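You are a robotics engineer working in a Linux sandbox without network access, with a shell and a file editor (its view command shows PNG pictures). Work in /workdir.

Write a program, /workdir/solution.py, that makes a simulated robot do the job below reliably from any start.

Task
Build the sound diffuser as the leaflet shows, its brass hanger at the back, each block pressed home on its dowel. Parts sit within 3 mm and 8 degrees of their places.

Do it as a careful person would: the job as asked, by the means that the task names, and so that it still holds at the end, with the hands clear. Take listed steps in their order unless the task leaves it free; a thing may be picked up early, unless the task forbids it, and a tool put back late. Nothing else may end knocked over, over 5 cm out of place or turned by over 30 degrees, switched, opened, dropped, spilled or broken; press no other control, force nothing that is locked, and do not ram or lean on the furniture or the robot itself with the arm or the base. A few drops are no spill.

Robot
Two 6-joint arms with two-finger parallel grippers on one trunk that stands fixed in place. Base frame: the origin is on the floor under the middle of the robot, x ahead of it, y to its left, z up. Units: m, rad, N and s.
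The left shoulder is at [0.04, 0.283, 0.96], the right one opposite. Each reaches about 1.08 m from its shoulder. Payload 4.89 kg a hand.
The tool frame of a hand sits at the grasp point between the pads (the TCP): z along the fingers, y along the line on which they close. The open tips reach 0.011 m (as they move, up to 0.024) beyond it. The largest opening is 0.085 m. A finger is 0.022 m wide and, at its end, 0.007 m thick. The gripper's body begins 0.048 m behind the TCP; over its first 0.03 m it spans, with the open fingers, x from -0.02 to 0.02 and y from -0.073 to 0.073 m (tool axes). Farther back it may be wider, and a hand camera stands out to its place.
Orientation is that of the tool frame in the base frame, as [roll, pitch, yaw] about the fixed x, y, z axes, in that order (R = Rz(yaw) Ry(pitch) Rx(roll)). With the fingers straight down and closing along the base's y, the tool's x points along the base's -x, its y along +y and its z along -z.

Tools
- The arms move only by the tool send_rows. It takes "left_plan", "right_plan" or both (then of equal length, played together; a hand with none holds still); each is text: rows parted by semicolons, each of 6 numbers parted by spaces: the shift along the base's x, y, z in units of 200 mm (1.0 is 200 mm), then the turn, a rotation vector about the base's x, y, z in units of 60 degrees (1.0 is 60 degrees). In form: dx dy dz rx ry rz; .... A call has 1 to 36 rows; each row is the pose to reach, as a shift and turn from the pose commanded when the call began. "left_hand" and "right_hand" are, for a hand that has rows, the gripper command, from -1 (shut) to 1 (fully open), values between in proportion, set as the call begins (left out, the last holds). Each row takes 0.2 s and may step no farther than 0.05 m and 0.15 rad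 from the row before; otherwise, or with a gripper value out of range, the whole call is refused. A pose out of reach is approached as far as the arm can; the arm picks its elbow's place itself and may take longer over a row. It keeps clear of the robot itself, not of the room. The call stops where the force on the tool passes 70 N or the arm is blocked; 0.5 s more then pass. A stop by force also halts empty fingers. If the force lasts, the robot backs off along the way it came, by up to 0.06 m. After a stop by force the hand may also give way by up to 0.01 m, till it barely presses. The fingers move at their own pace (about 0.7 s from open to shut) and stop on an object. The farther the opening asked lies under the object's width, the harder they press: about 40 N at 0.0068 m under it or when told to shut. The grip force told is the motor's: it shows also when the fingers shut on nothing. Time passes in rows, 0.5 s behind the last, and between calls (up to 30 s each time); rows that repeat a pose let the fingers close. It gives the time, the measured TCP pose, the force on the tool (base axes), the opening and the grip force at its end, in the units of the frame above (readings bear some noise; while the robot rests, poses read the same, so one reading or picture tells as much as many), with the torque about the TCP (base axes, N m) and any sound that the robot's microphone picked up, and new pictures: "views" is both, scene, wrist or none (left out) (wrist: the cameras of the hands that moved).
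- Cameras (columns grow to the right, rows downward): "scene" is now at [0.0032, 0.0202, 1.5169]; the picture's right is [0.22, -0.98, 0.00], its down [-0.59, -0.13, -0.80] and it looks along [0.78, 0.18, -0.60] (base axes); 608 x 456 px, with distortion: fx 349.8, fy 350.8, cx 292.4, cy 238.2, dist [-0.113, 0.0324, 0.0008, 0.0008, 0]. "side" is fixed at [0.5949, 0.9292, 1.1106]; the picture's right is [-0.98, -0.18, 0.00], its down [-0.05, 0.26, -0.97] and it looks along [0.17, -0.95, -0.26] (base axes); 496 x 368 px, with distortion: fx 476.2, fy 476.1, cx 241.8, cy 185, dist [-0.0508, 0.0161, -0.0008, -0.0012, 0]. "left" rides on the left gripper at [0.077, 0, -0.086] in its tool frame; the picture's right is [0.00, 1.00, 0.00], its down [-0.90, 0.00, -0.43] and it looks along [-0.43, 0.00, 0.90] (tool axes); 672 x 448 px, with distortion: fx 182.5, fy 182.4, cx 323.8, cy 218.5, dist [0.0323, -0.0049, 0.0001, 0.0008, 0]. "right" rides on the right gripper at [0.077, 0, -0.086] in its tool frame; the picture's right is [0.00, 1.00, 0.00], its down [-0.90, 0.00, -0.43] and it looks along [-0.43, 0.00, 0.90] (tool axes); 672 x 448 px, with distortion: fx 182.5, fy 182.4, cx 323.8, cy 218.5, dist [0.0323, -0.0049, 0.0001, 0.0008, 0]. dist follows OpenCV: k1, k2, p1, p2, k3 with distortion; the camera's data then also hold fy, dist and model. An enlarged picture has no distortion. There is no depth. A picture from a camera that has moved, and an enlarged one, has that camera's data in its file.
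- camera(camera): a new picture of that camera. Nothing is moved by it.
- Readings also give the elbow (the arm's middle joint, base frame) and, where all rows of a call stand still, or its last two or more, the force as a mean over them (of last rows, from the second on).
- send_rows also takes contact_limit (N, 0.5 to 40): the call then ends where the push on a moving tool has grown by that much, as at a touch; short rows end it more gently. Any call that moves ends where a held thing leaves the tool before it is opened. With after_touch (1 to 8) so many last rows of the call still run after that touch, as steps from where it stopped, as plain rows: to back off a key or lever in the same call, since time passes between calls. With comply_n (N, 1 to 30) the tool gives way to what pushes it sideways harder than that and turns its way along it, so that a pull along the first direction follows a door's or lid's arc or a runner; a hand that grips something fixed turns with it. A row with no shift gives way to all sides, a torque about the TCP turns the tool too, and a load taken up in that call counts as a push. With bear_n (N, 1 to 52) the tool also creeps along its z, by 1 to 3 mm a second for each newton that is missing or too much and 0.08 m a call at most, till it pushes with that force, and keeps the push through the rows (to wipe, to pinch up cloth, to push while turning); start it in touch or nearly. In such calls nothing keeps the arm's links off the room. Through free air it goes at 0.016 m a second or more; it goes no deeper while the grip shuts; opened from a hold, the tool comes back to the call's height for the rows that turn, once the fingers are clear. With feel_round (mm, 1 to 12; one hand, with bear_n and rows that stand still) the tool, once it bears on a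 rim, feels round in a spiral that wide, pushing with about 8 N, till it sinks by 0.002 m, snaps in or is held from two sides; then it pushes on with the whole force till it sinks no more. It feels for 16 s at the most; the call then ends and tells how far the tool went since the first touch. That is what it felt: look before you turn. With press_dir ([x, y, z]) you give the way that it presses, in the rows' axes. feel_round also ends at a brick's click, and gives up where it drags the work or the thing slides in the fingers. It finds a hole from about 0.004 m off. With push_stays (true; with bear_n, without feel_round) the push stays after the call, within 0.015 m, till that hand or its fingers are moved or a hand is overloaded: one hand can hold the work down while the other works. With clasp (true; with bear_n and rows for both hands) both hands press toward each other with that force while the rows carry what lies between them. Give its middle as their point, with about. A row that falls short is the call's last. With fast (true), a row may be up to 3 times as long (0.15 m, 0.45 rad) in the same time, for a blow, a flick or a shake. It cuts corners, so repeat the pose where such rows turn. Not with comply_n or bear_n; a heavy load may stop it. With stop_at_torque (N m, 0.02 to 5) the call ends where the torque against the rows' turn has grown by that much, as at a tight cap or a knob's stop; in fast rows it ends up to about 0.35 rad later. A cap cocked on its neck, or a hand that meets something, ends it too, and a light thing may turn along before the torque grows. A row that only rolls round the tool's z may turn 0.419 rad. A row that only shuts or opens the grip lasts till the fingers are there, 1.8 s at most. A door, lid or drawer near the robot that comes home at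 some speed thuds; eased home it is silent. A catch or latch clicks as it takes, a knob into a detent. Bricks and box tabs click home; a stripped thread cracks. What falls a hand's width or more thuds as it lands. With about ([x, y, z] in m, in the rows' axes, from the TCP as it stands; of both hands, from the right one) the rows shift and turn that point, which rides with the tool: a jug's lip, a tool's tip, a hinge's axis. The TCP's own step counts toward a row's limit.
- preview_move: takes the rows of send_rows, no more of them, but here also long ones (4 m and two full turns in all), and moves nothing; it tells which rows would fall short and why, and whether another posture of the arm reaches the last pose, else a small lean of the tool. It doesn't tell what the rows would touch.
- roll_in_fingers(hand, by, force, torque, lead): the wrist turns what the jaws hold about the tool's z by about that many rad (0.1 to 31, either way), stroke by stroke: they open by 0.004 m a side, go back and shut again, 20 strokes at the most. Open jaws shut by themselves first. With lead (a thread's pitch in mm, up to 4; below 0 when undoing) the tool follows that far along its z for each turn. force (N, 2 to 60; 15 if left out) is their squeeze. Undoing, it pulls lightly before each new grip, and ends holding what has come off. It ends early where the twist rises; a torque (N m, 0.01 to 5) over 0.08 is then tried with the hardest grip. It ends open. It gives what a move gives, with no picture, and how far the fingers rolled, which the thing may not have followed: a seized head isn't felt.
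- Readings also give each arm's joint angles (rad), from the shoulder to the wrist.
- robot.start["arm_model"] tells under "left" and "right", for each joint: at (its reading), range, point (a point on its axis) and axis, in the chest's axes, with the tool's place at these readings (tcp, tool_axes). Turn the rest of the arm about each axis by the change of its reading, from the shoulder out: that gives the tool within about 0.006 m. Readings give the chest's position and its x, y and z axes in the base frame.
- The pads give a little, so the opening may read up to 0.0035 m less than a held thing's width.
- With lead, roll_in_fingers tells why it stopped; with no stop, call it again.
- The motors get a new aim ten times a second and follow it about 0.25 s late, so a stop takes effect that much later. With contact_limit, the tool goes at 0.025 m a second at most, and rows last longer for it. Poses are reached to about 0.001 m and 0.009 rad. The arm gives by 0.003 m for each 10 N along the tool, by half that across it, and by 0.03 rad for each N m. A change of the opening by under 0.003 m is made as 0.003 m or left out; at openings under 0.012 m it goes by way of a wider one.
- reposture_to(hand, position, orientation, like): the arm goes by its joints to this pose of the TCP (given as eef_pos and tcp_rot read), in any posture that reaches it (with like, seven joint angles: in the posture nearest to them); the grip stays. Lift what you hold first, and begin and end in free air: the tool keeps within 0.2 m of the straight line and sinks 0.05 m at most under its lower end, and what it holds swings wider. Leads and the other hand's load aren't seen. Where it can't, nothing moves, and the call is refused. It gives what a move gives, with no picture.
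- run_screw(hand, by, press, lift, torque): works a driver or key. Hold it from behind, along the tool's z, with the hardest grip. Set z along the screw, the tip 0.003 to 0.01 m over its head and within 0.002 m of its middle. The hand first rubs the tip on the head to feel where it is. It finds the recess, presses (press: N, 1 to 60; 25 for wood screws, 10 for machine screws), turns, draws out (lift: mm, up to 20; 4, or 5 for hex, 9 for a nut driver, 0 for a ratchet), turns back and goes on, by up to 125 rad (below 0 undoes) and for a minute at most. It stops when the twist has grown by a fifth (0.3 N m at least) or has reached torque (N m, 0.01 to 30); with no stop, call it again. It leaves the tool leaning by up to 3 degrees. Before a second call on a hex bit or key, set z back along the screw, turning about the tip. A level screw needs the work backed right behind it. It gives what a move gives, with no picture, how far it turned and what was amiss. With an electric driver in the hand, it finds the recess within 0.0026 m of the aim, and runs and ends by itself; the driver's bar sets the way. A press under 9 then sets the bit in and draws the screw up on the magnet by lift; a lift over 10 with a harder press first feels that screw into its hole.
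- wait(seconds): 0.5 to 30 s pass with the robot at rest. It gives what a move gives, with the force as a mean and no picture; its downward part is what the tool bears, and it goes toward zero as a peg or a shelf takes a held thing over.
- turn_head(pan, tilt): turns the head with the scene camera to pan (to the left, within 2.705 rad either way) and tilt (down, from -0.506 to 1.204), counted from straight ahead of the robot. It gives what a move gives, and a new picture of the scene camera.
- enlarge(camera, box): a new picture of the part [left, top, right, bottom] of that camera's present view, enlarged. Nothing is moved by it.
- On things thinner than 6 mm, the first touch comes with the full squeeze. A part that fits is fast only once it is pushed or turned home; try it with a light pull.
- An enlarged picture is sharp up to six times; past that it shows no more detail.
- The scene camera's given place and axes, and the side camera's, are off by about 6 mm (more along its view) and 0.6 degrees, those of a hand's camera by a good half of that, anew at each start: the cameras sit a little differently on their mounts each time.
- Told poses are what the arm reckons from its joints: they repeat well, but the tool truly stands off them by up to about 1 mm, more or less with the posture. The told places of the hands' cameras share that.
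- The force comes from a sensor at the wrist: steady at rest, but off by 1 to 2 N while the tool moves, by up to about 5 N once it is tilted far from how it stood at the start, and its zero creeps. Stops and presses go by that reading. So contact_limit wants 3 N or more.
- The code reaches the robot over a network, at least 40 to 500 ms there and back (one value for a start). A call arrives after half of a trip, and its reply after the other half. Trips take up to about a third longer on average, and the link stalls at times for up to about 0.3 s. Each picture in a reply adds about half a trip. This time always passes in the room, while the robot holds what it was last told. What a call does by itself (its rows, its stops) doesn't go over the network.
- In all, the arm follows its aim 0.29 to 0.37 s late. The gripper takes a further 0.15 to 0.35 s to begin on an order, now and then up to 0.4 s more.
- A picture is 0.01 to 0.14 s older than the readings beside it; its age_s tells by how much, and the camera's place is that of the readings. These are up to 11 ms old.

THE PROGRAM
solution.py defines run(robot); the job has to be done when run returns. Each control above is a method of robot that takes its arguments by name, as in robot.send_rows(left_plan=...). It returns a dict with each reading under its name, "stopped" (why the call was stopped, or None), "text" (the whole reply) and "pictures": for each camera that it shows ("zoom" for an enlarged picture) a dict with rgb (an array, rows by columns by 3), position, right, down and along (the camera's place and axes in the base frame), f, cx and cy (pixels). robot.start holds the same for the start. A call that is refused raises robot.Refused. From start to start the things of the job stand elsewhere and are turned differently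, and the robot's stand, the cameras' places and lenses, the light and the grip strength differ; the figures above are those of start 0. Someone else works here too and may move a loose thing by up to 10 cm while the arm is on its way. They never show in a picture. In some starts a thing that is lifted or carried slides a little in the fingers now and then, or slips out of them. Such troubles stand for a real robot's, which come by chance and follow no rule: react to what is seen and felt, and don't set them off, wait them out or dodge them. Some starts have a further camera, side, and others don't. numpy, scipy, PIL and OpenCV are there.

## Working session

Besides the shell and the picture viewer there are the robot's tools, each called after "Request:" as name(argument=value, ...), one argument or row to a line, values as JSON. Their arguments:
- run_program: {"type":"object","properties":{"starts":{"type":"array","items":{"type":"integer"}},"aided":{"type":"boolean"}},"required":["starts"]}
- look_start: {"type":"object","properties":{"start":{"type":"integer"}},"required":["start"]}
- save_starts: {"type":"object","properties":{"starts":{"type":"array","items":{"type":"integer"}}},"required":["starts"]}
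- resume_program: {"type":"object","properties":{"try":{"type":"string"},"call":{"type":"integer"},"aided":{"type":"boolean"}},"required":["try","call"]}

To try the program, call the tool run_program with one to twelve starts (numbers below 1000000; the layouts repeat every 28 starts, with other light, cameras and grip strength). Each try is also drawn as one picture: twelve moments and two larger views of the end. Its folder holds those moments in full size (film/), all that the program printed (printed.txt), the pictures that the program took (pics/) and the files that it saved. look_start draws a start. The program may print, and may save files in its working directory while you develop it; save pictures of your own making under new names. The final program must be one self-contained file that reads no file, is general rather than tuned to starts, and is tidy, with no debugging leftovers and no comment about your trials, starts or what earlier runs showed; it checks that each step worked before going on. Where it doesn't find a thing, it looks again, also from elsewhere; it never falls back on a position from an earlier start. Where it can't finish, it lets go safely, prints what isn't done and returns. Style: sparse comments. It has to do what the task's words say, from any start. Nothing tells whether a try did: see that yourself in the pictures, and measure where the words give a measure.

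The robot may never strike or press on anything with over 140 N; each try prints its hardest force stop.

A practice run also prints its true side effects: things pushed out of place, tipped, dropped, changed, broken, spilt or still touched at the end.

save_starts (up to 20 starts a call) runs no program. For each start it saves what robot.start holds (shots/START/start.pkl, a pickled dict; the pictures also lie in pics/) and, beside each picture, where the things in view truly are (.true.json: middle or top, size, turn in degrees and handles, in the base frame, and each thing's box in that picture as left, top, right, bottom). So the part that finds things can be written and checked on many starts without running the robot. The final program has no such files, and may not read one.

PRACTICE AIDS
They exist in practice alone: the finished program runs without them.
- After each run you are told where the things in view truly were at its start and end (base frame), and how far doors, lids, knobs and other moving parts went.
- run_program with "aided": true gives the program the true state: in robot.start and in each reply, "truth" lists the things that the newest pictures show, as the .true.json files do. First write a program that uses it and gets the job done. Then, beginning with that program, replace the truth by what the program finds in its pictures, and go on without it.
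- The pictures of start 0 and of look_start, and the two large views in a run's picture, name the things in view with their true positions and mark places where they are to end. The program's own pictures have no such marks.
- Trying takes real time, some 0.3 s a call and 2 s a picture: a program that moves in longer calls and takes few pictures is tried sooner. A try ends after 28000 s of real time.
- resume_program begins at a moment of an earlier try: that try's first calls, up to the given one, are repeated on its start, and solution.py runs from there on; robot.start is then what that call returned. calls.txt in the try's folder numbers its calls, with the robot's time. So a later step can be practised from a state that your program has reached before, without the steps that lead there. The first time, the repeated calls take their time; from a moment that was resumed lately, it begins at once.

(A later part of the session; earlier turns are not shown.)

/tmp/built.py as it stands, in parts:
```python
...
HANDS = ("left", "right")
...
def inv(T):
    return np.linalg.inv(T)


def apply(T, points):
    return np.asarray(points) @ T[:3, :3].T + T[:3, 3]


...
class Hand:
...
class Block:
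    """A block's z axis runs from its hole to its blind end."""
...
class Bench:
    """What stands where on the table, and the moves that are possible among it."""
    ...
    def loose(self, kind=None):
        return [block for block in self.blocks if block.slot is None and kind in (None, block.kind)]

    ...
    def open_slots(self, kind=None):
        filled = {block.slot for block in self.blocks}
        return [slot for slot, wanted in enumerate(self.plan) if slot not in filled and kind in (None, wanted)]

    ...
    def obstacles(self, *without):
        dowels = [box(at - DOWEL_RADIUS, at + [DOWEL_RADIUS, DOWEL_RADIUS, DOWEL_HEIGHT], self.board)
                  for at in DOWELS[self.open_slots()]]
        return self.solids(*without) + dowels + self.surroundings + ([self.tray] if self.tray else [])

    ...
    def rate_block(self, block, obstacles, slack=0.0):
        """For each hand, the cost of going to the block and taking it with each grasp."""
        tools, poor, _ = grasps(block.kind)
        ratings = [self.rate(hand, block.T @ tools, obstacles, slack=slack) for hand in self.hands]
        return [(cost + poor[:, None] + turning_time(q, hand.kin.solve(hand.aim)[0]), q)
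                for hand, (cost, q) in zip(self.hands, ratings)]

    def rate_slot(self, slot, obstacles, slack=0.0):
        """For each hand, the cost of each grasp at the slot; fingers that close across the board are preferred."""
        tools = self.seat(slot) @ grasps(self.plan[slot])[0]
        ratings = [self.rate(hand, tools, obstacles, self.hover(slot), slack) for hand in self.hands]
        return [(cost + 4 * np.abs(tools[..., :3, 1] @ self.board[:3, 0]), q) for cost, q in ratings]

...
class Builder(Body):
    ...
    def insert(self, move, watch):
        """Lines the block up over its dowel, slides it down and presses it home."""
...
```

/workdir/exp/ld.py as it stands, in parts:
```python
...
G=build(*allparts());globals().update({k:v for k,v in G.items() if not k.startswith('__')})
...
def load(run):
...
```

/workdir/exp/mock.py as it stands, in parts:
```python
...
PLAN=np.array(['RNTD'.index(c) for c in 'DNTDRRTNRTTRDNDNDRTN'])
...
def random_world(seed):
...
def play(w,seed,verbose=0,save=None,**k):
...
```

```bash
cd /workdir && cat parts/h_build.py parts/x_exp.py dbg.sh sum.sh exp/sub.py exp/rp.py exp/held.py
```

```text
# Left hand's survey poses over the table, from the board's middle: place, lean, heading, roll.
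SURVEY = (((-0.08, 0.14, 0.173), 0.1, 0, 0), ((-0.04, 0.38, 0.193), 0, 0, 0), ((0.02, 0.3, 0.183), 0.15, 0, -np.pi / 2),
          ((-0.14, 0.2, 0.163), 0, 0, np.pi / 2), ((-0.24, 0.26, 0.133), 0.6, -0.9, np.pi))
SURVEY_SHIFTS = ((0, 0, 0), (-0.1, 0.06, 0.03), (0.05, -0.02, 0.06))
NEARBY = np.array(sorted(itertools.product(np.arange(-0.2, 0.01, 0.02), (0, -0.03, -0.06), (0, 0.03)), key=np.linalg.norm))
PAST_THE_FINGERS = (152, 0, 496, 230)


class Builder(Body):
    def __init__(self, robot):
        super().__init__(robot)
        self.bench = None
        self.unpressed = []

    def go(self, hand, goal, aside=None):
        self.travel(hand, goal, self.bench.obstacles(hand.held), self.bench.board[2, 3] + 0.09, aside)

    def park(self):
        left, right = self.hands
        self.go(left, left.park, right.park)

    def find_board(self):
        """The board's rough pose, by the head camera."""
        for turn in (0, 0.3, -0.3):
            around = rot(turn * Z) @ [0.85, 0, 0.76]
            self.turn_head(around)
            board, score = spot_board(self.look(None, around + CORNERS * [0.25, 0.45, 0]), around)
            if score > 0.55:
                self.turn_head(board[:3, 3])
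                view = self.look(None, apply(board, CORNERS * [0.17, 0.16, 0.03] + [-0.08, 0, 0]))
                board, covariance, count = fit_board(view, board, np.repeat([0.03, 0.02], 3), 0.008, 0.06)
                if count > 80:
                    return copy.copy(view), board, covariance
        raise Trouble("the board wasn't found")

    def read_leaflet(self):
        board = self.bench.board
        for size in (1, 0.7, 1.6):
            plan = read_plan(self.look(None, apply(board, CORNERS * [0.04, 0.22, 0.15] * size + [0.2, 0, 0.1])))
            if plan is not None:
                return plan
        for hand in self.hands:
            middle = apply(board, [0.18, 0, 0.06])
            tool = viewpoint(hand, middle, unit([-1, 0, 0.8]), 0.4, self.bench.obstacles())
            if tool is not None:
                self.go(hand, tool)
                plan = read_plan(self.look(hand, middle + CORNERS * [0.04, 0.22, 0.12]))
                if plan is not None:
                    return plan
        raise Trouble("the leaflet couldn't be read")

    def survey(self, shift):
        """Pictures of the whole table, by the head and then by both hands."""
        board = self.bench.board
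        self.park()
        views = [self.look(None, apply(board, CORNERS * [0.17, 0.16, 0.03] + [-0.08, y, 0] + shift * X))
                 for y in (-0.27, 0, 0.27)]
        for place, lean, heading, roll in SURVEY:
            goals = []
            for hand in self.hands:
                tool = board @ tool_down(np.add(place, shift) * [1, hand.side, 1], lean, heading * hand.side, roll * hand.side)
                tools = pose(tool[:3, :3], tool[:3, 3] + NEARBY * [1, hand.side, 1])
                free = hand.kin.solve(tools)[1] & (hand.leeway(tools, self.bench.obstacles()) > ROOM)
                goals.append(tools[free.argmax()] if free.any() else hand.aim)
            self.go(self.hands[0], *goals)
            views += [self.look(hand, frame=PAST_THE_FINGERS) for hand in self.hands]
        return views

    def sight_board(self, views):
        """The board as each hand picture shows it."""
        guess, views = self.bench.board, [view for view in views if view.hand]
        widest = sorted(views, key=lambda view: -view.sees(apply(guess, DOWELS * 1.3)).sum())[:2]
        first = max((fit_board(view, guess, np.full(6, 0.02), 0.02, 0.06) for view in widest), key=lambda fit: fit[2])[0]
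        fits = [(view, *fit_board(view, level(first), np.full(6, 0.01), 0.012, 0.02)) for view in views]
        self.note("board", [fit[3] for fit in fits])
        return [(copy.copy(view), T, covariance) for view, T, covariance, count in fits if count > 35]

    def settle(self, sightings, views, felt=None):
        """Takes on the board pose and the cameras' mounts that explain the sightings."""
        board, mounts = calibrate(sightings, self.bench.board, felt)
        self.mounts.update(mounts)
        for view in views:
            view.T = view.told @ self.mounts[view.hand]
        self.bench.carry(board)
        self.note("settled", board[:3, 3], felt or 0, *(np.r_[T[:3, 3], rotvec(T[:3, :3])] for T in mounts.values()))
        for block in self.bench.blocks:
            block.T = fit_block(views, block.kind, block.T, self.bench.solids(block))
        self.bench.measure([view for view in views if not view.hand])

    def set_up(self):
        self.send({hand: thin_out(hand.aim, hand.swing(hand.aim, hand.park)) for hand in self.hands},
                  {hand: OPEN for hand in self.hands})
        sightings, views = [self.find_board()], []
        self.bench = Bench(self.hands, level(sightings[0][1]), [])
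        self.bench.plan = self.read_leaflet()
        for shift in SURVEY_SHIFTS:
            fresh = self.survey(shift)
            views += fresh
            sightings += self.sight_board(fresh)
            if all(sum(view.hand is hand for view, _, _ in sightings) >= 2 for hand in self.hands):
                break
        else:
            raise Trouble("the hands' cameras didn't make out the board")
        self.settle(sightings, views)
        if not hanger_at_back(views, self.bench.board):
            raise Trouble("the board's hanger isn't at the back")
        if not self.recognise(views):
            self.take_stock(views)
        self.bench.measure([view for view in views if not view.hand])
        spots = [[x, y, 0] for x in (-0.075, -0.04, 0) for y in (-0.06, -0.02, 0.02, 0.06)]
        self.settle(sightings, views, self.touch(apply(self.bench.board, spots)))

    def touch(self, points, force=None):
        """Sets shut fingertips down on one of the points and gives the height felt; pushes there if asked."""
        hand, tool = self.bench.poke(points)
        self.go(hand, shifted(tool, 0.025 * Z))
        self.grip(hand, 0)
        touched = self.move(hand, shifted(tool, -0.015 * Z), contact_limit=4)
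        height = tip_corners(hand.now, 0)[:, 2].min() if touched else None
        if touched and force:
            self.push(hand, force)
        self.move(hand, shifted(tool, 0.025 * Z))
        self.grip(hand, OPEN)
        return height

    def follow_board(self, views, span, screens=()):
        """Takes on a shift of the board if the views show one; gives the views trued to it, and their marks."""
        bench, seen = self.bench, {}
        marks = [board_marks(view, bench.board, bench.placed(), screens) for view in views]
        for view, local in zip(views, marks):
            T, _, count = fit_board(view, bench.board, np.repeat([span / 4, span / 2], 3), span, marks=local)
            self.note("follow", T[:3, 3] - bench.board[:3, 3], count, len(local))
            if count > 15 + 0.4 * len(local):
                seen[view] = T
        if seen:
            mean = level(np.mean(list(seen.values()), axis=0))
            mean[2, 3] = bench.board[2, 3]
            if gap(mean, bench.board)[0] > 0.003:
                self.note("board moved", mean[:3, 3])
                bench.carry(mean)
        return ([view.moved(bench.board @ inv(seen.get(view, bench.board))) for view in views],
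                [apply(bench.board, local) for local in marks])

    def recognise(self, views):
        """Keeps the loose blocks that the views bear out and looks for the rest; tells whether all are known."""
        bench = self.bench
        for block in bench.loose():
            solids = bench.solids(block)
            T = fit_block(views, block.kind, block.T, solids)
            edges, colour, count = evidence(views, T[None], np.array([block.kind]), solids)
            if edges * colour > 0.45:
                block.T = T
                block.seek_hole(views, solids)
            elif count > 20:
                bench.blocks.remove(block)
        wanted = np.bincount(bench.plan) - np.bincount([block.kind for block in bench.blocks], minlength=4)
        if wanted.any():
            bench.blocks += find_blocks(views, bench.board[2, 3] + TABLE, jig_boxes(bench.board), bench.blocks, wanted)
        self.note("known", wanted, np.bincount([block.kind for block in bench.blocks], minlength=4))
        return len(bench.blocks) == len(bench.plan)

    def take_stock(self, views=()):
        """Surveys the table, from further places as long as a block is missing."""
        for shift in SURVEY_SHIFTS[bool(views):]:
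            fresh = self.survey(shift)
            self.follow_board(fresh, 0.025, [block.box for block in self.bench.loose()])
            views = [*views[-len(fresh):], *fresh]
            if self.recognise(views):
                return

    def seek_hole(self, block):
        """Looks at a block's end faces until it is plain which one has the hole."""
        block.inspected = True
        for end in sorted((-1, 1), key=lambda end: end * (block.T[0, 2] - 2 * block.T[2, 2])):
            axis = block.T[:3, 2] * end
            face = block.place + block.half[2] * axis
            for hand in sorted(self.hands, key=lambda hand: -hand.side * (face[1] + 0.2 * axis[1])):
                other = self.other(hand)
                obstacles = self.bench.obstacles() + other.boxes(other.park)
                tool = viewpoint(hand, face, unit(axis + 0.4 * Z), 0.22, obstacles, self.bench.solids(block))
                if tool is not None:
                    self.go(hand, tool)
                    block.seek_hole([self.look(hand, block.corners(0.03))], self.bench.solids(block))
                    break
            if block.certainty >= 1.5:
                return

    def watch_pose(self, move):
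        """Where the idle hand sees the block from the side as it hovers over its dowel."""
        other, tool, height = self.other(move.hand), move.target @ move.grasp, self.bench.hover(move.slot)
        side = tool[:3, 1] * np.sign(tool[:3, 1] @ [-0.5, other.side, 0])
        arm = [part for lift in (0, height + 0.03) for part in move.hand.boxes(shifted(tool, lift * Z), 0.012)]
        above = box([-0.3, -0.6, TABLE], [0.2, 0.6, 0.085], self.bench.board)
        return viewpoint(other, move.target[:3, 3] + height * Z, unit(side + 0.5 * Z), 0.32,
                         self.bench.obstacles() + arm + [above])

    def pick(self, move, aside):
        """Takes the block, once a close look has borne out where it is; tells whether it did."""
        hand, block, bench = move.hand, move.block, self.bench
        self.go(hand, raised(block.T @ move.grasp, APPROACH), aside)
        view, solids = self.look(hand, block.corners(0.045)), bench.solids(block)
        T = fit_block([view], block.kind, block.T, solids, (0.003, 0.003, 0.0006, 0.01, 0.01, 0.06), (0.004, 0.002, 0.0012))
        edges, colour, count = evidence([view], T[None], np.array([block.kind]), solids)
        self.note("pick", edges, colour, count, T[:3, 3] - block.place, rotvec(T[:3, :3] @ block.T[:3, :3].T))
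        if count > 6 and (edges < 0.35 or colour < 0.4):
            raise Trouble(f"a {NAMES[block.kind]} block is no longer where it was")
        block.T = T
        block.seek_hole([view], solids)
        if block.T is not T:
            return False
        goal = T @ move.grasp
        self.move(hand, raised(goal, APPROACH), goal, contact_limit=8)
        if gap(hand.now, goal)[0] > 0.003:
            raise Trouble("the fingers met something on their way down")
        self.grip(hand, 0)
        hand.held, hand.grasp = block, inv(T) @ hand.now
        self.check_hold(hand)
        return True

    def check_hold(self, hand):
        if abs(hand.opening - WIDTH) > 0.0035:
            raise Trouble(f"the {hand.name} hand doesn't hold its block")

    def release(self, hand):
        self.grip(hand, OPEN)
        hand.held = None

    def put_down(self, hand, target):
        block, goal = hand.held, target @ hand.grasp
        self.go(hand, raised(goal, 0.03))
        self.check_hold(hand)
        self.move(hand, shifted(goal, -0.002 * Z), contact_limit=5)
        block.T = target
        self.release(hand)

    def measure_grasp(self, hand, slot, cameras):
        """Finds how the block really sits in the fingers, also if it has slid or is upside down."""
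        bench, block = self.bench, hand.held
        T, kinds = hand.now @ inv(hand.grasp), np.array([block.kind])
        points = np.vstack([apply(T, CORNERS * (block.half + 0.012)), apply(bench.board, DOWELS[slot] + CORNERS * [0.05, 0.05, 0])])
        views = [self.look(camera, points) for camera in cameras]
        own = views[0].T
        views, marks = self.follow_board(views, 0.008, bench.solids(block) + [(shifted(T, -0.003 * Z), block.half + 0.004)])
        tool, solids = shifted(hand.now, apply(views[0].T @ inv(own), T[:3, 3]) - T[:3, 3]), bench.solids(block)

        def fit(grasp):
            T, trued = fit_held(views, marks, block.kind, tool, grasp, solids)
            return evidence(trued, T[None], kinds, solids)[0][0], T, trued

        score, T, trued = fit(hand.grasp)
        self.note("held", score, (inv(hand.now) @ T - inv(hand.grasp))[:3, 3], rotvec((inv(hand.now) @ T @ hand.grasp)[:3, :3]))
        if score < 0.65:
            across, y = unit(np.cross(tool[:3, 1], Z)), tool[:3, 1]
            a, down, turn = np.mgrid[-0.009:0.01:0.0015, -0.003:0.02:0.0015, -0.4:0.41:0.04].reshape(3, -1, 1)
            slid = pose(rot(turn * y), tool[:3, 3] + a * across - down * Z) @ pose(tool[:3, :3]) @ inv(hand.grasp)
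            merits = merit(views, slid, np.repeat(kinds, len(slid)), solids)
            score, T, trued = max([(score, T, trued), *(fit(inv(slid[i]) @ tool) for i in np.argsort(-merits)[:4])],
                                  key=lambda result: result[0])
            self.note("slid", score, (inv(hand.now) @ T - inv(hand.grasp))[:3, 3], rotvec((inv(hand.now) @ T @ hand.grasp)[:3, :3]))
        if score > 0.35:
            seen = copy.copy(block)
            seen.T = T
            seen.seek_hole(trued, solids)
            hand.grasp, block.T, block.certainty = inv(seen.T) @ hand.now, block.T @ inv(T) @ seen.T, seen.certainty

    def insert(self, move, watch):
        """Lines the block up over its dowel, slides it down and presses it home."""
        hand, block, other, bench = move.hand, move.block, self.other(move.hand), self.bench
        height, seat, self.heard = bench.hover(move.slot), inv(bench.board) @ move.target, ""
        for _ in range(4):
            hover = shifted(bench.board @ seat @ hand.grasp, height * Z)
            self.go(hand, hover, watch)
            self.check_hold(hand)
            if watch is not None and gap(other.now, watch)[0] > 0.05:
                self.go(other, watch)
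            self.measure_grasp(hand, move.slot, [hand] if watch is None else [hand, other])
            goal = bench.board @ seat @ hand.grasp
            if np.any(np.greater(gap(hover, shifted(goal, height * Z)), (0.005, 0.06))):
                seats = seat @ QUARTERS
                cost, q = bench.rate(hand, bench.board @ seats @ hand.grasp, bench.obstacles(block), height, 0.002)
                if np.isinf(cost).all():
                    return self.put_down(hand, bench.refuge(hand))
                if np.isinf(cost[0]):
                    seat, watch = seats[np.argmin(cost + turning_time(q, q[0]))], None
                continue
            self.move(hand, shifted(goal, height * Z), goal, contact_limit=12)
            if "snap" not in self.heard:
                self.check_hold(hand)
            if "snap" in self.heard or hand.now[2, 3] - goal[2, 3] < 0.005:
                break
        else:
            block.certainty, block.inspected = 0.0, False
            raise Trouble(f"a {NAMES[block.kind]} block wouldn't go onto its dowel")
        if "snap" not in self.heard:
            self.push(hand, 25)
        block.T, block.slot = bench.board @ seat, move.slot
        self.release(hand)
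        if "snap" not in self.heard:
            self.press_home(block)

    def press_home(self, block):
        """Presses on top of a block that the grip alone didn't get home."""
        self.unpressed.append(block)
        top = block.place + block.half[2] * Z
        for force in (33, 40):
            height = self.touch([top], force)
            if height is None:
                self.unpressed.remove(block)
                block.slot = None
                raise Trouble(f"a {NAMES[block.kind]} block isn't on its dowel")
            if "snap" in self.heard:
                self.unpressed.remove(block)
                return

    def step(self, kind):
        if not self.bench.loose(kind):
            raise Trouble(f"a {NAMES[kind]} block is missing")
        for block in self.bench.loose(kind):
            if block.certainty < 1.5 and not block.inspected:
                self.seek_hole(block)
        move = self.bench.next_move(kind)
        if move is None:
            raise Trouble(f"no way was found to take a {NAMES[kind]} block")
        self.note("move", move)
        watch = None if move.slot is None else self.watch_pose(move)
        if self.pick(move, watch):
            if move.slot is None:
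                self.put_down(move.hand, move.target)
            else:
                self.insert(move, watch)

    def free_hands(self):
        for hand in self.hands:
            if hand.held and abs(hand.opening - WIDTH) < 0.0035:
                self.put_down(hand, self.bench.refuge(hand))
            elif hand.held or hand.opening < WIDTH:
                self.release(hand)

    def build(self):
        self.set_up()
        in_trouble, idle = False, 0
        while self.bench.open_slots() and idle < 12:
            left = len(self.bench.open_slots())
            try:
                if in_trouble:
                    self.free_hands()
                    self.take_stock()
                in_trouble = False
                self.step(min(self.bench.plan[self.bench.open_slots()]))
            except Trouble as trouble:
                print(f"{trouble}; looking again")
                in_trouble, idle = True, idle + 1
            idle = idle + 1 if len(self.bench.open_slots()) == left else 0

    def finish(self):
        """Lets go, takes the hands clear and says what isn't done."""
        if self.bench is None:
            print("Not done: no block is placed.")
            return
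        for action in (self.free_hands, self.free_hands, self.park):
            try:
                action()
            except Trouble as trouble:
                print(trouble)
        missing = len(DOWELS) - len(self.bench.placed())
        if missing or self.unpressed:
            print(f"Not done: {missing} blocks aren't placed, {len(self.unpressed)} weren't heard to snap home.")
        else:
            print("Done: all blocks are pressed home.")

    def note(self, *what):
        pass


def run(robot):
    builder = Builder(robot)
    try:
        builder.build()
    except (Trouble, robot.Refused) as trouble:
        print(trouble)
    builder.finish()


import pickle, traceback, time
np.set_printoptions(precision=4, suppress=True, linewidth=220)
LOG = []
class Enough(BaseException): pass
class Rec:
    def __init__(s, robot):
        s.r = robot; s.start = robot.start; s.Refused = robot.Refused; s.last = robot.start; s.n = 0
        LOG.append(('start', {}, robot.start))
    def __getattr__(s, n):
        f = getattr(s.r, n)
        def g(**k):
            r = f(**k); LOG.append((n, k, r)); s.n += 1
            if 'left_eef_pos' in r: s.last = r
            if n == 'send_rows':
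                hs = [h for h in HANDS if h + '_plan' in k]
                opts = {a: (round(b, 2) if isinstance(b, float) else b) for a, b in k.items() if not a.endswith('_plan')}
                if opts or r['stopped'] or r.get('heard'):
                    print(f"    #{s.n} {r['clock']:.1f}", len(k[hs[0] + '_plan'].split(';')), opts,
                          *[f"{h} p{r[h+'_eef_pos']} F{r[h+'_force']} o{r[h+'_opening']}" for h in hs], r['stopped'], r.get('heard', ''))
            return r
        return g
def desc(T):
    return f"lean {np.degrees(np.arccos(np.clip(-T[2,2],-1,1))):3.0f} head {np.degrees(np.arctan2(T[1,2],T[0,2])):4.0f} cam {'top' if T[2,0]>0 else 'und'}"
def _note(self, what, *a):
    r = self.robot
    if what == 'move':
        if len(self.bench.placed()) >= LIMIT: raise Enough
        mv = a[0]
        print(f"#{r.n} {r.last['clock']:4.0f} MOVE {NAMES[mv.block.kind]} at {mv.block.place} z{mv.block.T[:3,2].round(2)} c{mv.block.certainty:.1f} {mv.hand.name} slot {mv.slot} cost {mv.cost:.1f} | {desc(mv.block.T@mv.grasp)} -> {desc(mv.target@mv.grasp)}")
    else:
        print(f"  #{r.n} {r.last['clock']:4.0f}", what, *[np.round(x, 4) for x in a])
Builder.note = _note
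def run(robot):
    robot = Rec(robot)
    builder = Builder(robot)
    try:
        try:
            builder.build()
        except (Trouble, robot.Refused) as trouble:
            print(trouble)
        except Enough:
            pass
        builder.finish()
    except Exception:
        print(traceback.format_exc())
    print('clock', robot.last['clock'], 'cpu', time.process_time())
    pickle.dump(LOG, open('log.pkl', 'wb'))
#!/bin/bash
# debug build: dbg.sh [block limit]
cd /workdir; cat parts/[a-x]_*.py > solution.py; echo "LIMIT = ${1:-99}" >> solution.py; python -c "import ast;ast.parse(open('solution.py').read())"
#!/bin/bash
# anomalies of a run's starts: sum.sh 012
for d in /workdir/runs/$1_*; do echo "== $d"; python - $d/printed.txt <<'P'
import re,sys
L=open(sys.argv[1]).read().split('\n');picks=[];held=[];moves=0;regr=0;late=0
for i,l in enumerate(L):
    l=re.sub(r'stopped in row (\d+) \(\w+ hand\): the force on the tool changed.*?tool got',r'STOP\1',l)
    if ' MOVE ' in l: moves+=1;regr+='slot None' in l;last=l
    elif ' pick ' in l: picks.append([float(x) for x in re.findall(r'\[([-\d.]+)\]',l)[:3]])
    elif re.search(r' held [-\d]',l): held.append(float(l.split('held')[1].split()[0]))
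    show=not l.startswith(('#',' ')) and l or any(k in l for k in(' slid ','board moved',' known ')) or ("'contact_limit': 25" in l and 'snap' not in l) or ('stopped' in l) or ('thud' in l) or ("'contact_limit': 8" in l and 'STOP' in l) or ("'contact_limit': 12" in l and 'STOP' in l and 'snap' not in l and "'contact_limit': 25" not in L[i+1]) or ("'contact_limit': 33" in l or "'contact_limit': 40" in l)
    if show: print(l[:210])
print('moves',moves,'regrasps',regr,'pick edges',sorted(p[0] for p in picks)[:3],'colour',sorted(p[1] for p in picks)[:3],'held',sorted(held)[:4])
P
done
def sub(path,*pairs):
    s=open('/workdir/parts/'+path).read()
    for a,b in zip(pairs[::2],pairs[1::2]):
        assert s.count(a)==1,(path,s.count(a),a)
        s=s.replace(a,b)
    open('/workdir/parts/'+path,'w').write(s)
def between(path,start,end,new):
    s=open('/workdir/parts/'+path).read()
    assert s.count(start)==1,(s.count(start),start)
    i=s.index(start);j=s.index(end,i+1) if end else len(s)
    open('/workdir/parts/'+path,'w').write(s[:i]+new+s[j:])
"""replay(run, upto): runs the run's own solution (or the current parts) against its log; returns builder, globals, log"""
import sys;sys.path.insert(0,'/workdir/exp')
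import pickle,io,contextlib
import numpy as np
np.set_printoptions(precision=4,suppress=True,linewidth=200)
class Stop(BaseException): pass
class Refused(Exception): pass
class Fake:
    Refused=Refused
    def __init__(s,L,upto): s.L=L;s.start=L[0][2];s.n=0;s.upto=upto;s.last=s.start
    def __getattr__(s,n):
        def g(**k):
            if s.n>=s.upto or s.n+1>=len(s.L): s.pending=(n,k);raise Stop
            s.n+=1;m,kk,r=s.L[s.n]
            assert m==n,(s.n,m,n)
            if 'left_eef_pos' in r: s.last=r
            return r
        return g
def replay(run,upto=10**9,current=False,quiet=True,patch=None):
    L=pickle.load(open(f'/workdir/runs/{run}/log.pkl','rb'))
    path='/workdir/solution.py' if current else f'/workdir/runs/{run}/solution.py'
    g={};exec(compile(open(path).read(),path,'exec'),g)
    if patch: patch(g)
    f=Fake(L,upto);b=g['Builder'](f)
    with contextlib.redirect_stdout(io.StringIO() if quiet else sys.stdout):
        try: b.build()
        except Stop as e:
            b.frames={}
            tb=e.__traceback__
            while tb: b.frames[tb.tb_frame.f_code.co_name]=dict(tb.tb_frame.f_locals);tb=tb.tb_next
        except g['Enough']: pass
    return b,g,L
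import sys;sys.path.insert(0,'/workdir/exp')
from rp import *
from ld import bgr,draw,montage
import cv2
def collect(run,upto=10**9):
    """every grasp measurement of a run: call number, inputs and outputs"""
    out=[]
    def patch(g):
        f=g['fit_held'];B=g['Builder'];mg=B.measure_grasp;fb=B.follow_board;cur={}
        def w(*a):
            r=f(*a);cur.setdefault('fit',(a,r));return r
        def follow(self,views,*a):
            cur.setdefault('views',views);return fb(self,views,*a)
        def m(self,hand,slot,*a):
            cur.clear();import copy
            cur.update(slot=slot,hand=hand.name,now=hand.now,grasp=hand.grasp,kind=hand.held.kind,board=self.bench.board,blocks=[copy.copy(b) for b in self.bench.blocks if b is not hand.held])
            r=mg(self,hand,slot,*a);cur.update(n=self.robot.n,after=hand.grasp);out.append(dict(cur));return r
        g['fit_held']=w;B.measure_grasp=m;B.follow_board=follow
    b,g,L=replay(run,upto,patch=patch)
    for o in out:
        o['next']=[(k,{a:v for a,v in r.items() if a not in('pictures','text')}) for n,k,r in L[o['n']+1:o['n']+4] if n=='send_rows']
    return out,g
def overlay(g,item):
    (views,marks,kind,tool,grasp,boxes),(T,trued)=item['fit'];ims=[]
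    for v,m in zip(trued,marks):
        im=bgr(255*(v.image/255)**.6)
        draw(im,v,m,(255,255,0));draw(im,v,g['outline'](v,kind,T,boxes)[2],(0,255,0));ims.append(im)
    return ims
if __name__=='__main__':
    ns=list(map(int,sys.argv[2:]))
    out,g=collect(sys.argv[1],max(ns)+1)
    montage('/workdir/pics/held.png',[i for o in out if o['n'] in ns for i in overlay(g,o)],2)
```

```bash
cd /workdir && cat exp/mock.py; nproc; free -g; tail -30 /tmp/ma.txt /tmp/mb.txt
```

```text
import sys;sys.path.insert(0,'/workdir/exp')
from ld import *
import ld,traceback
W=pickle.load(open('/workdir/exp/world.pkl','rb'))
PLAN=np.array(['RNTD'.index(c) for c in 'DNTDRRTNRTTRDNDNDRTN'])
COL=np.array([(170,45,40),(228,195,140),(25,125,125),(75,44,34)],float)
LIGHT=unit([-.35,.25,.9])
class Refused(Exception): pass
def random_world(seed):
    rng=np.random.default_rng(seed)
    w=dict(W[0]);B=pose(p=[rng.choice([.89,.94]),rng.choice([-.05,0,.05,.1,.15]),.772]);S=B@inv(w['B'])
    w['B']=B;w['wall']=(S@w['wall'][0],w['wall'][1]);w['clutter']=[(S@T,h) for T,h in w['clutter']]
    spots=[(3,-.018,y) for y in (.175,.245,.315,-.175,-.245,-.315)]+[(2,-.088,y) for y in (.245,.315,-.175,-.245,-.315)]+[(1,-.088,.175)]+[(1,-.157,y) for y in (-.28,-.21,-.14,-.07)]+[(0,-.157,y) for y in (0,.07,.14,.21,.28)]
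    spots.pop(rng.choice([2,5]))
    tray=box([*w['low'],TABLE],[*w['high'],TRAY],B)
    bl=[(k,B@pose(rot(rng.normal()*.03*Z),[x,y,TRAY+HALVES[k][2]]),3) for k,x,y in spots]
    for i in rng.permutation(20)[:rng.integers(9,17)]:
        k,T,_=bl[i]
        for _ in range(200):
            R=rot(rng.uniform(0,6.3)*Z)@(rot(np.pi/2*Y) if k else np.eye(3))
            p=apply(inv(B),T[:3,3])+rng.uniform(-.08,.08,3);e=np.abs(R)@HALVES[k]
            on=np.all(p[:2]>w['low']+.004)&np.all(p[:2]<w['high']-.004)
            p[2]=(TRAY if on else TABLE)+e[2];N=B@pose(R,p)
            if clearance((N[None],HALVES[k]),jig_boxes(B)[:5]+[(b[1],HALVES[b[0]]) for j,b in enumerate(bl) if j!=i]+([] if on else [tray])+w['clutter']+[w['wall']])[0]>.001 and p[0]>-.25:
                bl[i]=(k,N,3);break
    w['blocks']=bl
    return w
class Mock:
    Refused=Refused
    def __init__(s,w,seed=0,trouble=0.0,snap=22):
        s.rng=np.random.default_rng(seed);s.w=w;s.B=w['B'];s.trouble=trouble;s.snap=snap
        s.start=pickle.load(open('/workdir/shots/0/start.pkl','rb'))
        s.h={n:Hand(n,s.start) for n in HANDS}
        for h in s.h.values(): h.cmd=h.now;h.held=None
        s.blocks=[Block(k,T.copy()) for k,T,c in w['blocks']]
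        s.mount={n:nudged(np.eye(4),s.rng.normal(size=6)*[.0015,.0015,.003,.004,.004,.004]*(2 if n=='scene' else 1)) for n in ('scene',*HANDS)}
        s.head=View(s.start['pictures']['scene']).T
        s.clock=0;s.cpu=time.process_time();s.own=0;s.pics=0;s.calls=0;s.events=[];s.save=None;s.usedcpu=0
        s.tray=box([*w['low'],TABLE],[*w['high'],TRAY],s.B)
        s.fixed=jig_boxes(s.B)+[s.tray,w['wall'],*w['clutter'],box([-.62,-1,-1],[-.45,-.51,.243],s.B)]
    def enter(s): d=time.process_time()-s.cpu;s.clock+=d+.3;s.usedcpu+=d;s.calls+=1
    def ev(s,*a): s.events.append(a[0]);print(f'   [mock {s.clock:.0f}]',*a)
    def reply(s,**k):
        r=dict(stopped=None,clock=s.clock,pictures={});r.update(k)
        for n,h in s.h.items():
            r[n+'_eef_pos']=list(h.now[:3,3]);r[n+'_tcp_rot']=list(Rotation.from_matrix(h.now[:3,:3]).as_euler('xyz'));r[n+'_opening']=h.opening;r[n+'_force']=[0,0,0]
        s.cpu=time.process_time();return r
    def turn_head(s,pan,tilt):
        s.enter();s.clock+=1.5
        a=rot(pan*Z)@rot(tilt*Y)@X;r=unit(np.cross(a,Z));s.head=pose(np.array([r,np.cross(a,r),a]).T,s.head[:3,3])
        p=dict(s.start['pictures']['scene']);p.update(right=r,down=np.cross(a,r),along=a)
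        return s.reply(pictures={'scene':p})
    def enlarge(s,camera,box):
        s.enter();s.pics+=1;s.clock+=.15
        raw=s.start['pictures'][camera];H,Wd=raw['rgb'].shape[:2]
        assert 0<=box[0]<box[2]<=Wd and 0<=box[1]<box[3]<=H,box
        k=Wd/(box[2]-box[0]);f=raw['f']*k;c=(np.array([raw['cx'],raw['cy']])-box[:2])*k
        told=s.head if camera=='scene' else s.h[camera].now@CAMERA
        im=s.render(told@s.mount[camera],f,c,H,Wd,camera)
        if s.save: cv2.imwrite(f'{s.save}/{s.pics:03d}_{camera}.png',bgr(im))
        return s.reply(pictures={'zoom':dict(rgb=im,position=told[:3,3],right=told[:3,0],down=told[:3,1],along=told[:3,2],f=f,cx=c[0],cy=c[1])})
    def render(s,C,f,c,H,Wd,camera):
        v,u=np.mgrid[:H,:Wd].astype(np.float32);rays=(np.stack([(u-c[0])/f,(v-c[1])/f,u*0+1],-1)@C[:3,:3].T).astype(np.float32)
        im=np.zeros((H,Wd,3),np.float32)+(120,30,40);depth=np.full((H,Wd),9.,np.float32)
        J=jig_boxes(s.B)
        objs=[(*box([-.29,-.52,TABLE-.03],[.4,.6,TABLE],s.B),(205,160,100),''),(*s.tray,(115,110,115),''),(*J[0],(230,165,90),'')]+[(*j,(190,135,75),'') for j in J[1:5]]
        objs+=[(*box([.16,-.18,TABLE],[.17,.18,.2],s.B),(230,230,225),'')]
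        objs+=[(*box(d-[.004,.004,0],d+[.004,.004,.014],s.B),(190,135,70),'cyl') for d in DOWELS]
        objs+=[(b.T,b.half,COL[b.kind],'hole') for b in s.blocks]
        for n,h in s.h.items(): objs+=[(T,hf,(45,45,50),'') for T,hf in h.boxes()[:8 if n==camera else 15]]
        for T,hf,col,kind in objs:
            q=apply(inv(C)@T,CORNERS*hf)
            if q[:,2].max()<.005: continue
            if q[:,2].min()>.005:
                uv=q[:,:2]/q[:,2:]*f+c;lo=np.clip(np.floor(uv.min(0)),0,[Wd,H]).astype(int);hi=np.clip(np.ceil(uv.max(0))+1,0,[Wd,H]).astype(int)
            else: lo,hi=(0,0),(Wd,H)
            sl=np.s_[lo[1]:hi[1],lo[0]:hi[0]]
            if depth[sl].size==0: continue
            o=apply(inv(T),C[:3,3]).astype(np.float32);d=rays[sl]@T[:3,:3].astype(np.float32)+np.float32(1e-9);hf=np.float32(hf)
            a,b=(-hf-o)/d,(hf-o)/d;mn=np.minimum(a,b);mx=np.maximum(a,b)
            near=np.maximum(np.maximum(mn[...,0],mn[...,1]),mn[...,2]);far=np.minimum(np.minimum(mx[...,0],mx[...,1]),mx[...,2])
            if kind=='cyl':
                A=d[...,0]**2+d[...,1]**2;Bq=d[...,:2]@o[:2];D=Bq**2-A*(o[:2]@o[:2]-.004**2);r=np.sqrt(np.maximum(D,0))
                near=np.maximum((-Bq-r)/A,mn[...,2]);far=np.where(D>0,np.minimum((-Bq+r)/A,mx[...,2]),-1)
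            hit=(near<far)&(near>0)&(near<depth[sl])
            p=o+near[hit][:,None]*d[hit];ax=np.abs(p/hf).argmax(1);n=np.eye(3)[ax]*np.sign(p)
            if kind=='cyl': n=np.where(p[:,2:]>hf[2]-1e-5,Z,unit(p*[1,1,0]))
            sh=.62+.38*(n@T[:3,:3].T)@LIGHT
            if kind=='hole': sh=sh*np.where((n[:,2]<0)&(np.hypot(p[:,0],p[:,1])<.0045),.45,1)
            im[sl][hit]=sh[:,None]*col;depth[sl][hit]=near[hit]
        im=cv2.GaussianBlur(im,(0,0),.9)+s.rng.standard_normal(im.shape,np.float32)*1.5
        return np.clip(im,0,255).astype(np.uint8)
    def dowel_of(s,T,half):
        foot=apply(inv(s.B),apply(T,-half[2]*Z));d=np.linalg.norm(DOWELS[:,:2]-foot[:2],axis=1)
        return d.argmin() if d.min()<.0023 and T[2,2]>.99 else None
    def gaps(s,h,poses):
        free=[box(d-[.0035,.0035,0],d+[.0035,.0035,.014],s.B) for d in DOWELS]
        obs=s.fixed+[b.box for b in s.blocks if b is not h.held]
        g=clearance(h.shape(poses),obs+free,.003).min(1)
        if h.held:
            P=poses@inv(h.grasp);k=s.dowel_of(P[-1],h.held.half)
            g=np.minimum(g,clearance((P,h.held.half),obs+[d for i,d in enumerate(free) if i!=k],.003))
        return g
    def drop(s,b,spread=.06):
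        for _ in range(500):
            R=rot(s.rng.uniform(0,6.3)*Z)@rot(s.rng.choice([0,1,1,1,2])*np.pi/2*Y);e=np.abs(R)@b.half
            p=apply(inv(s.B),b.place)+s.rng.uniform(-1,1,3)*spread;spread+=.001
            for z in (TABLE,TRAY,.014):
                p[2]=z+e[2];N=s.B@pose(R,p)
                under=z==TABLE or (z==TRAY and np.all(p[:2]>s.w['low'])&np.all(p[:2]<s.w['high'])) or (z>0 and np.all(abs(p[:2])<[.06,.08]))
                if under and p[0]>-.26 and clearance((N[None],b.half),s.fixed+[o.box for o in s.blocks if o is not b]+[box([-.065,-.085,0],[.065,.085,.014],s.B)])[0]>-1e-4:
                    b.T=N;return
        raise RuntimeError
    def set_grip(s,h,w):
        if h.held:
            if w>.04:
                b=h.held;h.held=None;h.opening=w
                if b.slot is None:
                    low=apply(inv(s.B),b.corners())[:,2].min();k=np.abs(b.T[2,:3]).argmax()
                    if s.dowel_of(b.T,b.half) is not None and low<.012: b.T=shifted(b.T,(.001-low)*Z)
                    elif low<TRAY+.004 and abs(b.T[2,k])>.95:
                        a=b.T[:3,k]*np.sign(b.T[2,k]);b.T=nudged(b.T,np.r_[0,0,0,np.cross(a,Z)]);b.T=shifted(b.T,((TRAY if low>TRAY-.005 else TABLE)-apply(inv(s.B),b.corners())[:,2].min())*Z)
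                    else: s.ev('DROPPED',low);s.drop(b)
            return
        if w<h.opening-.002:
            for b in s.blocks:
                L=inv(h.now)@b.T;k=np.abs(L[1,:3]).argmax()
                pad=np.array([[x,L[1,3],fingertip(.038)-z] for x in np.arange(-.01,.011,.002) for z in np.arange(.001,.038,.002)])
                if abs(L[1,3])<.012 and np.all(abs(apply(inv(L),pad))<b.half,axis=1).sum()>12 and w<2*b.half[k]:
                    if b.slot is not None: s.ev('GRIPPED PLACED')
                    L=nudged(L,np.r_[0,-L[1,3],0,np.cross(L[:3,k]*np.sign(L[1,k]),Y)])
                    h.held=b;h.grasp=inv(L);h.opening=2*b.half[k];b.T=h.now@L;return
        h.opening=w
    def send_rows(s,contact_limit=None,bear_n=None,press_dir=None,**k):
        s.enter();plans={};out={}
        for n,h in s.h.items():
            if n+'_plan' in k:
                rows=np.array([[float(v) for v in r.split()] for r in k[n+'_plan'].split(';')])
                if len(rows)>36: raise Refused('rows')
                P=[h.cmd]+[nudged(h.cmd,r*np.repeat([.2,np.pi/3],3)) for r in rows]
                for a,b in zip(P,P[1:]):
                    d,an=gap(a,b)
                    if d>.05 or an>.15: raise Refused(f'step {d} {an}')
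                q,ok,_=h.kin.solve(np.array(P));sp=h.kin._angles(np.array(P))[1]
                if sp.min()<.002 or np.any((q<h.kin.range[:,0])|(q>h.kin.range[:,1])) or np.abs(np.diff(q,axis=0)).max()>.6: s.ev('REACH',n,sp.min(),np.abs(np.diff(q,axis=0)).max())
                m=int(max(gap(a,b)[0] for a,b in zip(P,P[1:]))/.0007)+1 if contact_limit else 4
                plans[h]=np.array([between(a,b,(i+1)/m) for a,b in zip(P,P[1:]) for i in range(m)]);nrows=len(rows)
                if n+'_hand' in k: s.set_grip(h,(k[n+'_hand']+1)*.0425);s.clock+=.5
            else: assert n+'_hand' not in k
        end=len(next(iter(plans.values())));stopped=None;full=end
        for h,P in plans.items():
            far=gap(h.cmd,P[-1])[0]>.08
            if far and s.trouble and not contact_limit:
                if h.held and s.rng.random()<s.trouble:
                    if s.rng.random()<.3:
                        end=min(end,len(P)//2);b=h.held;b.T=P[end]@inv(h.grasp);h.held=None;h.opening=0;s.drop(b);stopped='left the tool';s.ev('slip out')
                    else:
                        d=np.r_[0,0,0,0,s.rng.normal()*.07,0];d[:3]=-.008*h.now[2,:3]*[1,0,1];L=inv(h.grasp)
                        h.grasp=inv(nudged(L,d));s.ev('slide',d.round(3))
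                elif not h.held and P[-1][2,3]<.9 and s.rng.random()<s.trouble/2:
                    c=[b for b in s.blocks if b.slot is None and np.linalg.norm(b.place-P[-1][:3,3])<.08]
                    if c: s.drop(c[0],.07);s.ev('moved')
            g=s.gaps(h,P)
            bad=np.nonzero(g<min(g[0]-.0002,-.0007 if contact_limit else -.004))[0]
            if len(bad) and bad[0]<end:
                end=max(bad[0],1);stopped='contact' if contact_limit else 'force'
                if not contact_limit: s.ev('COLLISION',h.name,end/len(P),P[end][:3,3])
            elif g[:end].min()<min(g[0]-.0005,-.001): s.ev('graze',h.name,g.min().round(4))
        if len(plans)==2 or True:
            a,b=s.h.values();PA=plans.get(a,np.tile(a.now,(full,1,1)))[:end:3];PB=plans.get(b,np.tile(b.now,(full,1,1)))[:end:3]
            if not contact_limit:
                SA,SB=a.shape(PA),b.shape(PB);m=min(clearance((SA[0][i],SA[1][i]),list(zip(SB[0][i],SB[1][i]))).min() for i in range(len(PA)))
                if m<.005: s.ev('ARMS',m)
        for h,P in plans.items():
            d=gap(h.cmd,P[end-1]);h.cmd=P[end-1]
            if d[0]>1e-4 or d[1]>1e-3: h.now=nudged(h.cmd,s.rng.uniform(-1,1,6)*np.repeat([.0004,.004],3)*(0 if stopped else 1))
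            if h.held and h.held.slot is None: h.held.T=h.now@inv(h.grasp)
            if contact_limit and contact_limit>15:
                b=h.held or min(s.blocks,key=lambda b:np.linalg.norm(b.place+b.half[2]*Z-tip_corners(h.now,0).mean(0)))
                kk=s.dowel_of(b.T,b.half)
                if stopped and kk is not None and b.slot is None and min(contact_limit*1.2,33 if h.held else 99)>=s.snap and apply(inv(s.B),b.corners())[:,2].min()<.004:
                    b.slot=kk;b.err=(b.place-apply(s.B,DOWELS[kk]))[:2];b.T=pose(level(b.T)[:3,:3],apply(s.B,DOWELS[kk]+b.half[2]*Z));out['heard']='snap'
        s.clock+=.5+(max(nrows*.2,d[0]/.025) if contact_limit else nrows*.2*end/full)
        return s.reply(stopped=stopped,**out)
def desc(T):
    return f"lean {np.degrees(np.arccos(np.clip(-T[2,2],-1,1))):3.0f} head {np.degrees(np.arctan2(T[1,2],T[0,2])):4.0f} cam {'top' if T[2,0]>0 else 'und'}"
def play(w,seed,verbose=0,save=None,**k):
    m=Mock(w,seed,**k);m.save=save
    G['read_plan']=lambda v:PLAN;G['hanger_at_back']=lambda *a:True
    def note(self,what,*a):
        if not verbose: return
        if what=='move':
            mv=a[0];print(f"{m.clock:4.0f} {NAMES[mv.block.kind]:8}{mv.hand.name:5} slot {mv.slot} cost {mv.cost:5.1f} | {desc(mv.block.T@mv.grasp)} -> {desc(mv.target@mv.grasp)}")
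        elif verbose>1: print(f'   {m.clock:4.0f}',what,*[np.round(x,4) for x in a])
    G['Builder'].note=note
    if verbose>1: print(w['B'][:3,3],*(np.r_[T[:3, 3], rotvec(T[:3, :3])] for T in m.mount.values()))
    try: G['run'](m)
    except Exception: traceback.print_exc()
    ok=[b for b in m.blocks if b.slot is not None and PLAN[b.slot]==b.kind]
    print('RESULT',seed,'placed',len(ok),'clock',round(m.clock),'cpu',round(m.usedcpu),'pics',m.pics,'calls',m.calls,'maxerr',np.round(max([np.abs(b.err).max() for b in ok]+[0]),4),dict(collections.Counter(m.events)),flush=True)
if __name__=='__main__':
    import argparse;p=argparse.ArgumentParser();p.add_argument('w',type=int,nargs='+');p.add_argument('-v',type=int,default=0);p.add_argument('-t',type=float,default=0);p.add_argument('-s',type=float,default=22);p.add_argument('--save')
    a=p.parse_args()
    for s in a.w: play(W[s] if s in W else random_world(s),s,a.v,a.save,trouble=a.t,snap=a.s)
2
               total        used        free      shared  buff/cache   available
Mem:               3           0           3           0           0           3
Swap:              0           0           0tail: option used in invalid context -- 3
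```

```bash
cd /workdir && OMP_NUM_THREADS=1 timeout 560 python exp/mock.py 103 -v 1 2>&1 | cut -c1-200 | tail -60
```

```text
  55 red     right slot 4 cost   5.9 | lean  30 head    0 cam und -> lean  30 head    0 cam und
  78 red     left  slot 5 cost   4.5 | lean  15 head   -7 cam und -> lean  15 head    0 cam und
  98 red     right slot 8 cost   4.7 | lean  45 head   29 cam und -> lean  45 head    0 cam und
 119 red     left  slot 11 cost   4.0 | lean  15 head   -2 cam und -> lean  15 head    0 cam und
 139 red     left  slot 17 cost   4.1 | lean   7 head   69 cam und -> lean   8 head    0 cam und
 160 natural left  slot 1 cost   7.6 | lean  45 head  -93 cam top -> lean  45 head    0 cam und
 184 natural left  slot 7 cost   8.5 | lean  45 head  -32 cam und -> lean  45 head    0 cam top
 209 natural left  slot 13 cost   3.4 | lean  30 head    3 cam top -> lean  30 head    0 cam top
 229 natural left  slot 15 cost   6.5 | lean  37 head   27 cam top -> lean  52 head    0 cam und
 251 natural right slot 19 cost  10.5 | lean  45 head  -83 cam top -> lean  45 head    0 cam und
 277 teal    right slot 2 cost   8.2 | lean  45 head    4 cam und -> lean  45 head    0 cam top
 301 teal    right slot None cost   9.8 | lean   0 head  -73 cam top -> lean   0 head    0 cam und
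 319 teal    left  slot 6 cost   6.7 | lean  52 head  -90 cam top -> lean  38 head    0 cam und
 343 teal    right slot 9 cost   2.7 | lean  23 head   -2 cam und -> lean  23 head    0 cam und
 366 teal    left  slot 10 cost   3.8 | lean  30 head   -3 cam und -> lean  30 head    0 cam und
 390 teal    left  slot None cost   8.5 | lean   0 head  161 cam top -> lean   0 head    0 cam und
 405 teal    left  slot 18 cost   6.3 | lean  45 head  -90 cam und -> lean  45 head    0 cam top
 428 brown   left  slot 0 cost   5.3 | lean  30 head  -92 cam und -> lean  30 head    0 cam und
no way was found to take a brown block; looking again
no way was found to take a brown block; looking again
no way was found to take a brown block; looking again
no way was found to take a brown block; looking again
no way was found to take a brown block; looking again
no way was found to take a brown block; looking again
Not done: 4 blocks aren't placed, 0 weren't heard to snap home.
RESULT 103 placed 16 clock 624 cpu 39 pics 131 calls 300 maxerr 0.0003 {}
```

```bash
cd /workdir && cat exp/ld.py | head -40; cat > /tmp/d103.py <<'E'
import sys;sys.path.insert(0,'/workdir/exp')
from mock import *
class Halt(BaseException): pass
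nm=G['Bench'].next_move
def w(self,kind):
    r=nm(self,kind)
    if r is None:
        pickle.dump(dict(board=self.board,blocks=[(b.kind,b.T,b.slot,b.certainty) for b in self.blocks],tray=self.tray,sur=self.surroundings,aims=[h.aim for h in self.hands]),open('/tmp/stuck.pkl','wb'));raise Halt
    return r
G['Bench'].next_move=w
try: play(random_world(103),103)
except Halt: pass
E
OMP_NUM_THREADS=1 python /tmp/d103.py
cat > /tmp/d2.py <<'E'
import sys;sys.path.insert(0,'/workdir/exp')
from mock import *
np.set_printoptions(precision=4,suppress=True,linewidth=200)
S=pickle.load(open('/tmp/stuck.pkl','rb'))
start=pickle.load(open('/workdir/shots/0/start.pkl','rb'))
hands=[Hand(n,start) for n in HANDS]
for h,a in zip(hands,S['aims']): h.aim=h.now=a
b=Bench(hands,S['board'],PLAN);b.tray=S['tray'];b.surroundings=S['sur']
for k,T,slot,c in S['blocks']:
    x=Block(k,T);x.slot=slot;x.certainty=c;b.blocks.append(x)
print(b.board[:3,3], b.tray)
for x in b.loose():
    print(x.kind,apply(inv(b.board),x.place),x.T[:3,2],[[np.isfinite(c).sum() for c,_ in b.rate_block(x,b.obstacles(x),s)] for s in (0,.002,.005)])
for slot in b.open_slots():
    print(slot,[[np.isfinite(c).sum() for c,_ in b.rate_slot(slot,b.obstacles(),s)] for s in (0,.002,.005)])
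E
python /tmp/d2.py
```

```text
import pickle,sys,time
import numpy as np
np.set_printoptions(precision=4,suppress=True,linewidth=170)
def build(*names):
    src=''.join(open(f'/workdir/parts/{n}.py').read() for n in names)
    open('/tmp/built.py','w').write(src)
    g={};exec(compile(src,'/tmp/built.py','exec'),g);return g
import glob,os
def allparts(): return sorted(os.path.basename(f)[:-3] for f in glob.glob('/workdir/parts/[a-w]_*.py'))
G=build(*allparts());globals().update({k:v for k,v in G.items() if not k.startswith('__')})
CEN={0:(.89,.05),1:(.94,.05),2:(.89,.1),3:(.94,.05),4:(.94,.1),5:(.89,-.05),6:(.89,.1),7:(.94,0),8:(.94,.15),9:(.94,0),10:(.89,.05),11:(.94,0),12:(.94,.1),13:(.94,.15),14:(.89,-.05),15:(.89,0),16:(.94,.1),17:(.89,.1),18:(.94,-.05),19:(.94,.05),20:(.89,.05),21:(.94,.1),22:(.94,0),23:(.89,0),24:(.89,.05),25:(.89,.15),26:(.89,.1),27:(.89,0)}
STARTS=[0,4,5,8,13,18,22,25]
class Replay:
    def __init__(s,L): s.start=L[0][2]
    def enlarge(s,**k): return s.next
def load(run):
    L=pickle.load(open(f'/workdir/runs/{run}/log.pkl','rb'))
    r=Replay(L);b=Body(r);V=[]
    for n,k,rep in L:
        if 'left_eef_pos' in rep:
            for h in b.hands: h.read(rep)
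        if n=='enlarge':
            r.next=rep;h={'left':b.hands[0],'right':b.hands[1]}.get(k['camera'])
            V.append(b.look(h,frame=k['box']))
    return b,V,L
def bgr(im): return np.clip(im[...,::-1],0,255).astype(np.uint8).copy()
def draw(im,view,segs,col=(0,255,0),k=1):
    for a,b in view.project(np.asarray(segs)):
        if max(abs(a).max(),abs(b).max())<5000: cv2.line(im,tuple(((a+.5)*k*16-8).astype(int)),tuple(((b+.5)*k*16-8).astype(int)),col,1,cv2.LINE_AA,4)
def montage(path,ims,cols):
    H=max(i.shape[0] for i in ims);W=max(i.shape[1] for i in ims)
    M=np.zeros((-(-len(ims)//cols)*H,cols*W,3),np.uint8)
    for k,i in enumerate(ims): M[k//cols*H:k//cols*H+i.shape[0],k%cols*W:k%cols*W+i.shape[1]]=i if i.ndim==3 else i[...,None]
    cv2.imwrite(path,M)
def loadcal(s):
    B,M=pickle.load(open('/workdir/exp/cal.pkl','rb'))[s]
    b,V,L=load(f'008_start{s}')
    for v in V: v.T=v.told@M[v.hand.name if v.hand else 'scene']
    return b,V,L,B
[0.9403 0.     0.7713] (array([[ 1.    , -0.    ,  0.    ,  0.8983],
       [ 0.    ,  1.    ,  0.    ,  0.    ],
       [ 0.    ,  0.    ,  1.    ,  0.7488],
       [ 0.    ,  0.    ,  0.    ,  1.    ]]), array([0.149 , 0.35  , 0.0045]))
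3 [ 0.0538 -0.2051  0.0009] [-0.9735  0.2285 -0.0001] [[np.int64(0), np.int64(0)], [np.int64(0), np.int64(0)], [np.int64(0), np.int64(0)]]
3 [ 0.0501 -0.1518  0.0009] [ 0.9949 -0.1012 -0.0008] [[np.int64(0), np.int64(0)], [np.int64(0), np.int64(0)], [np.int64(0), np.int64(0)]]
3 [0.0114 0.1689 0.0011] [0.321  0.9471 0.0007] [[np.int64(0), np.int64(0)], [np.int64(0), np.int64(0)], [np.int64(0), np.int64(0)]]
3 [-0.0238 -0.3119  0.001 ] [ 0.1463  0.9892 -0.0006] [[np.int64(0), np.int64(242)], [np.int64(0), np.int64(262)], [np.int64(0), np.int64(262)]]
3 [[np.int64(12), np.int64(22)], [np.int64(24), np.int64(26)], [np.int64(42), np.int64(47)]]
12 [[np.int64(132), np.int64(132)], [np.int64(154), np.int64(154)], [np.int64(162), np.int64(162)]]
14 [[np.int64(82), np.int64(132)], [np.int64(106), np.int64(138)], [np.int64(125), np.int64(180)]]
16 [[np.int64(214), np.int64(182)], [np.int64(220), np.int64(193)], [np.int64(222), np.int64(196)]]
```

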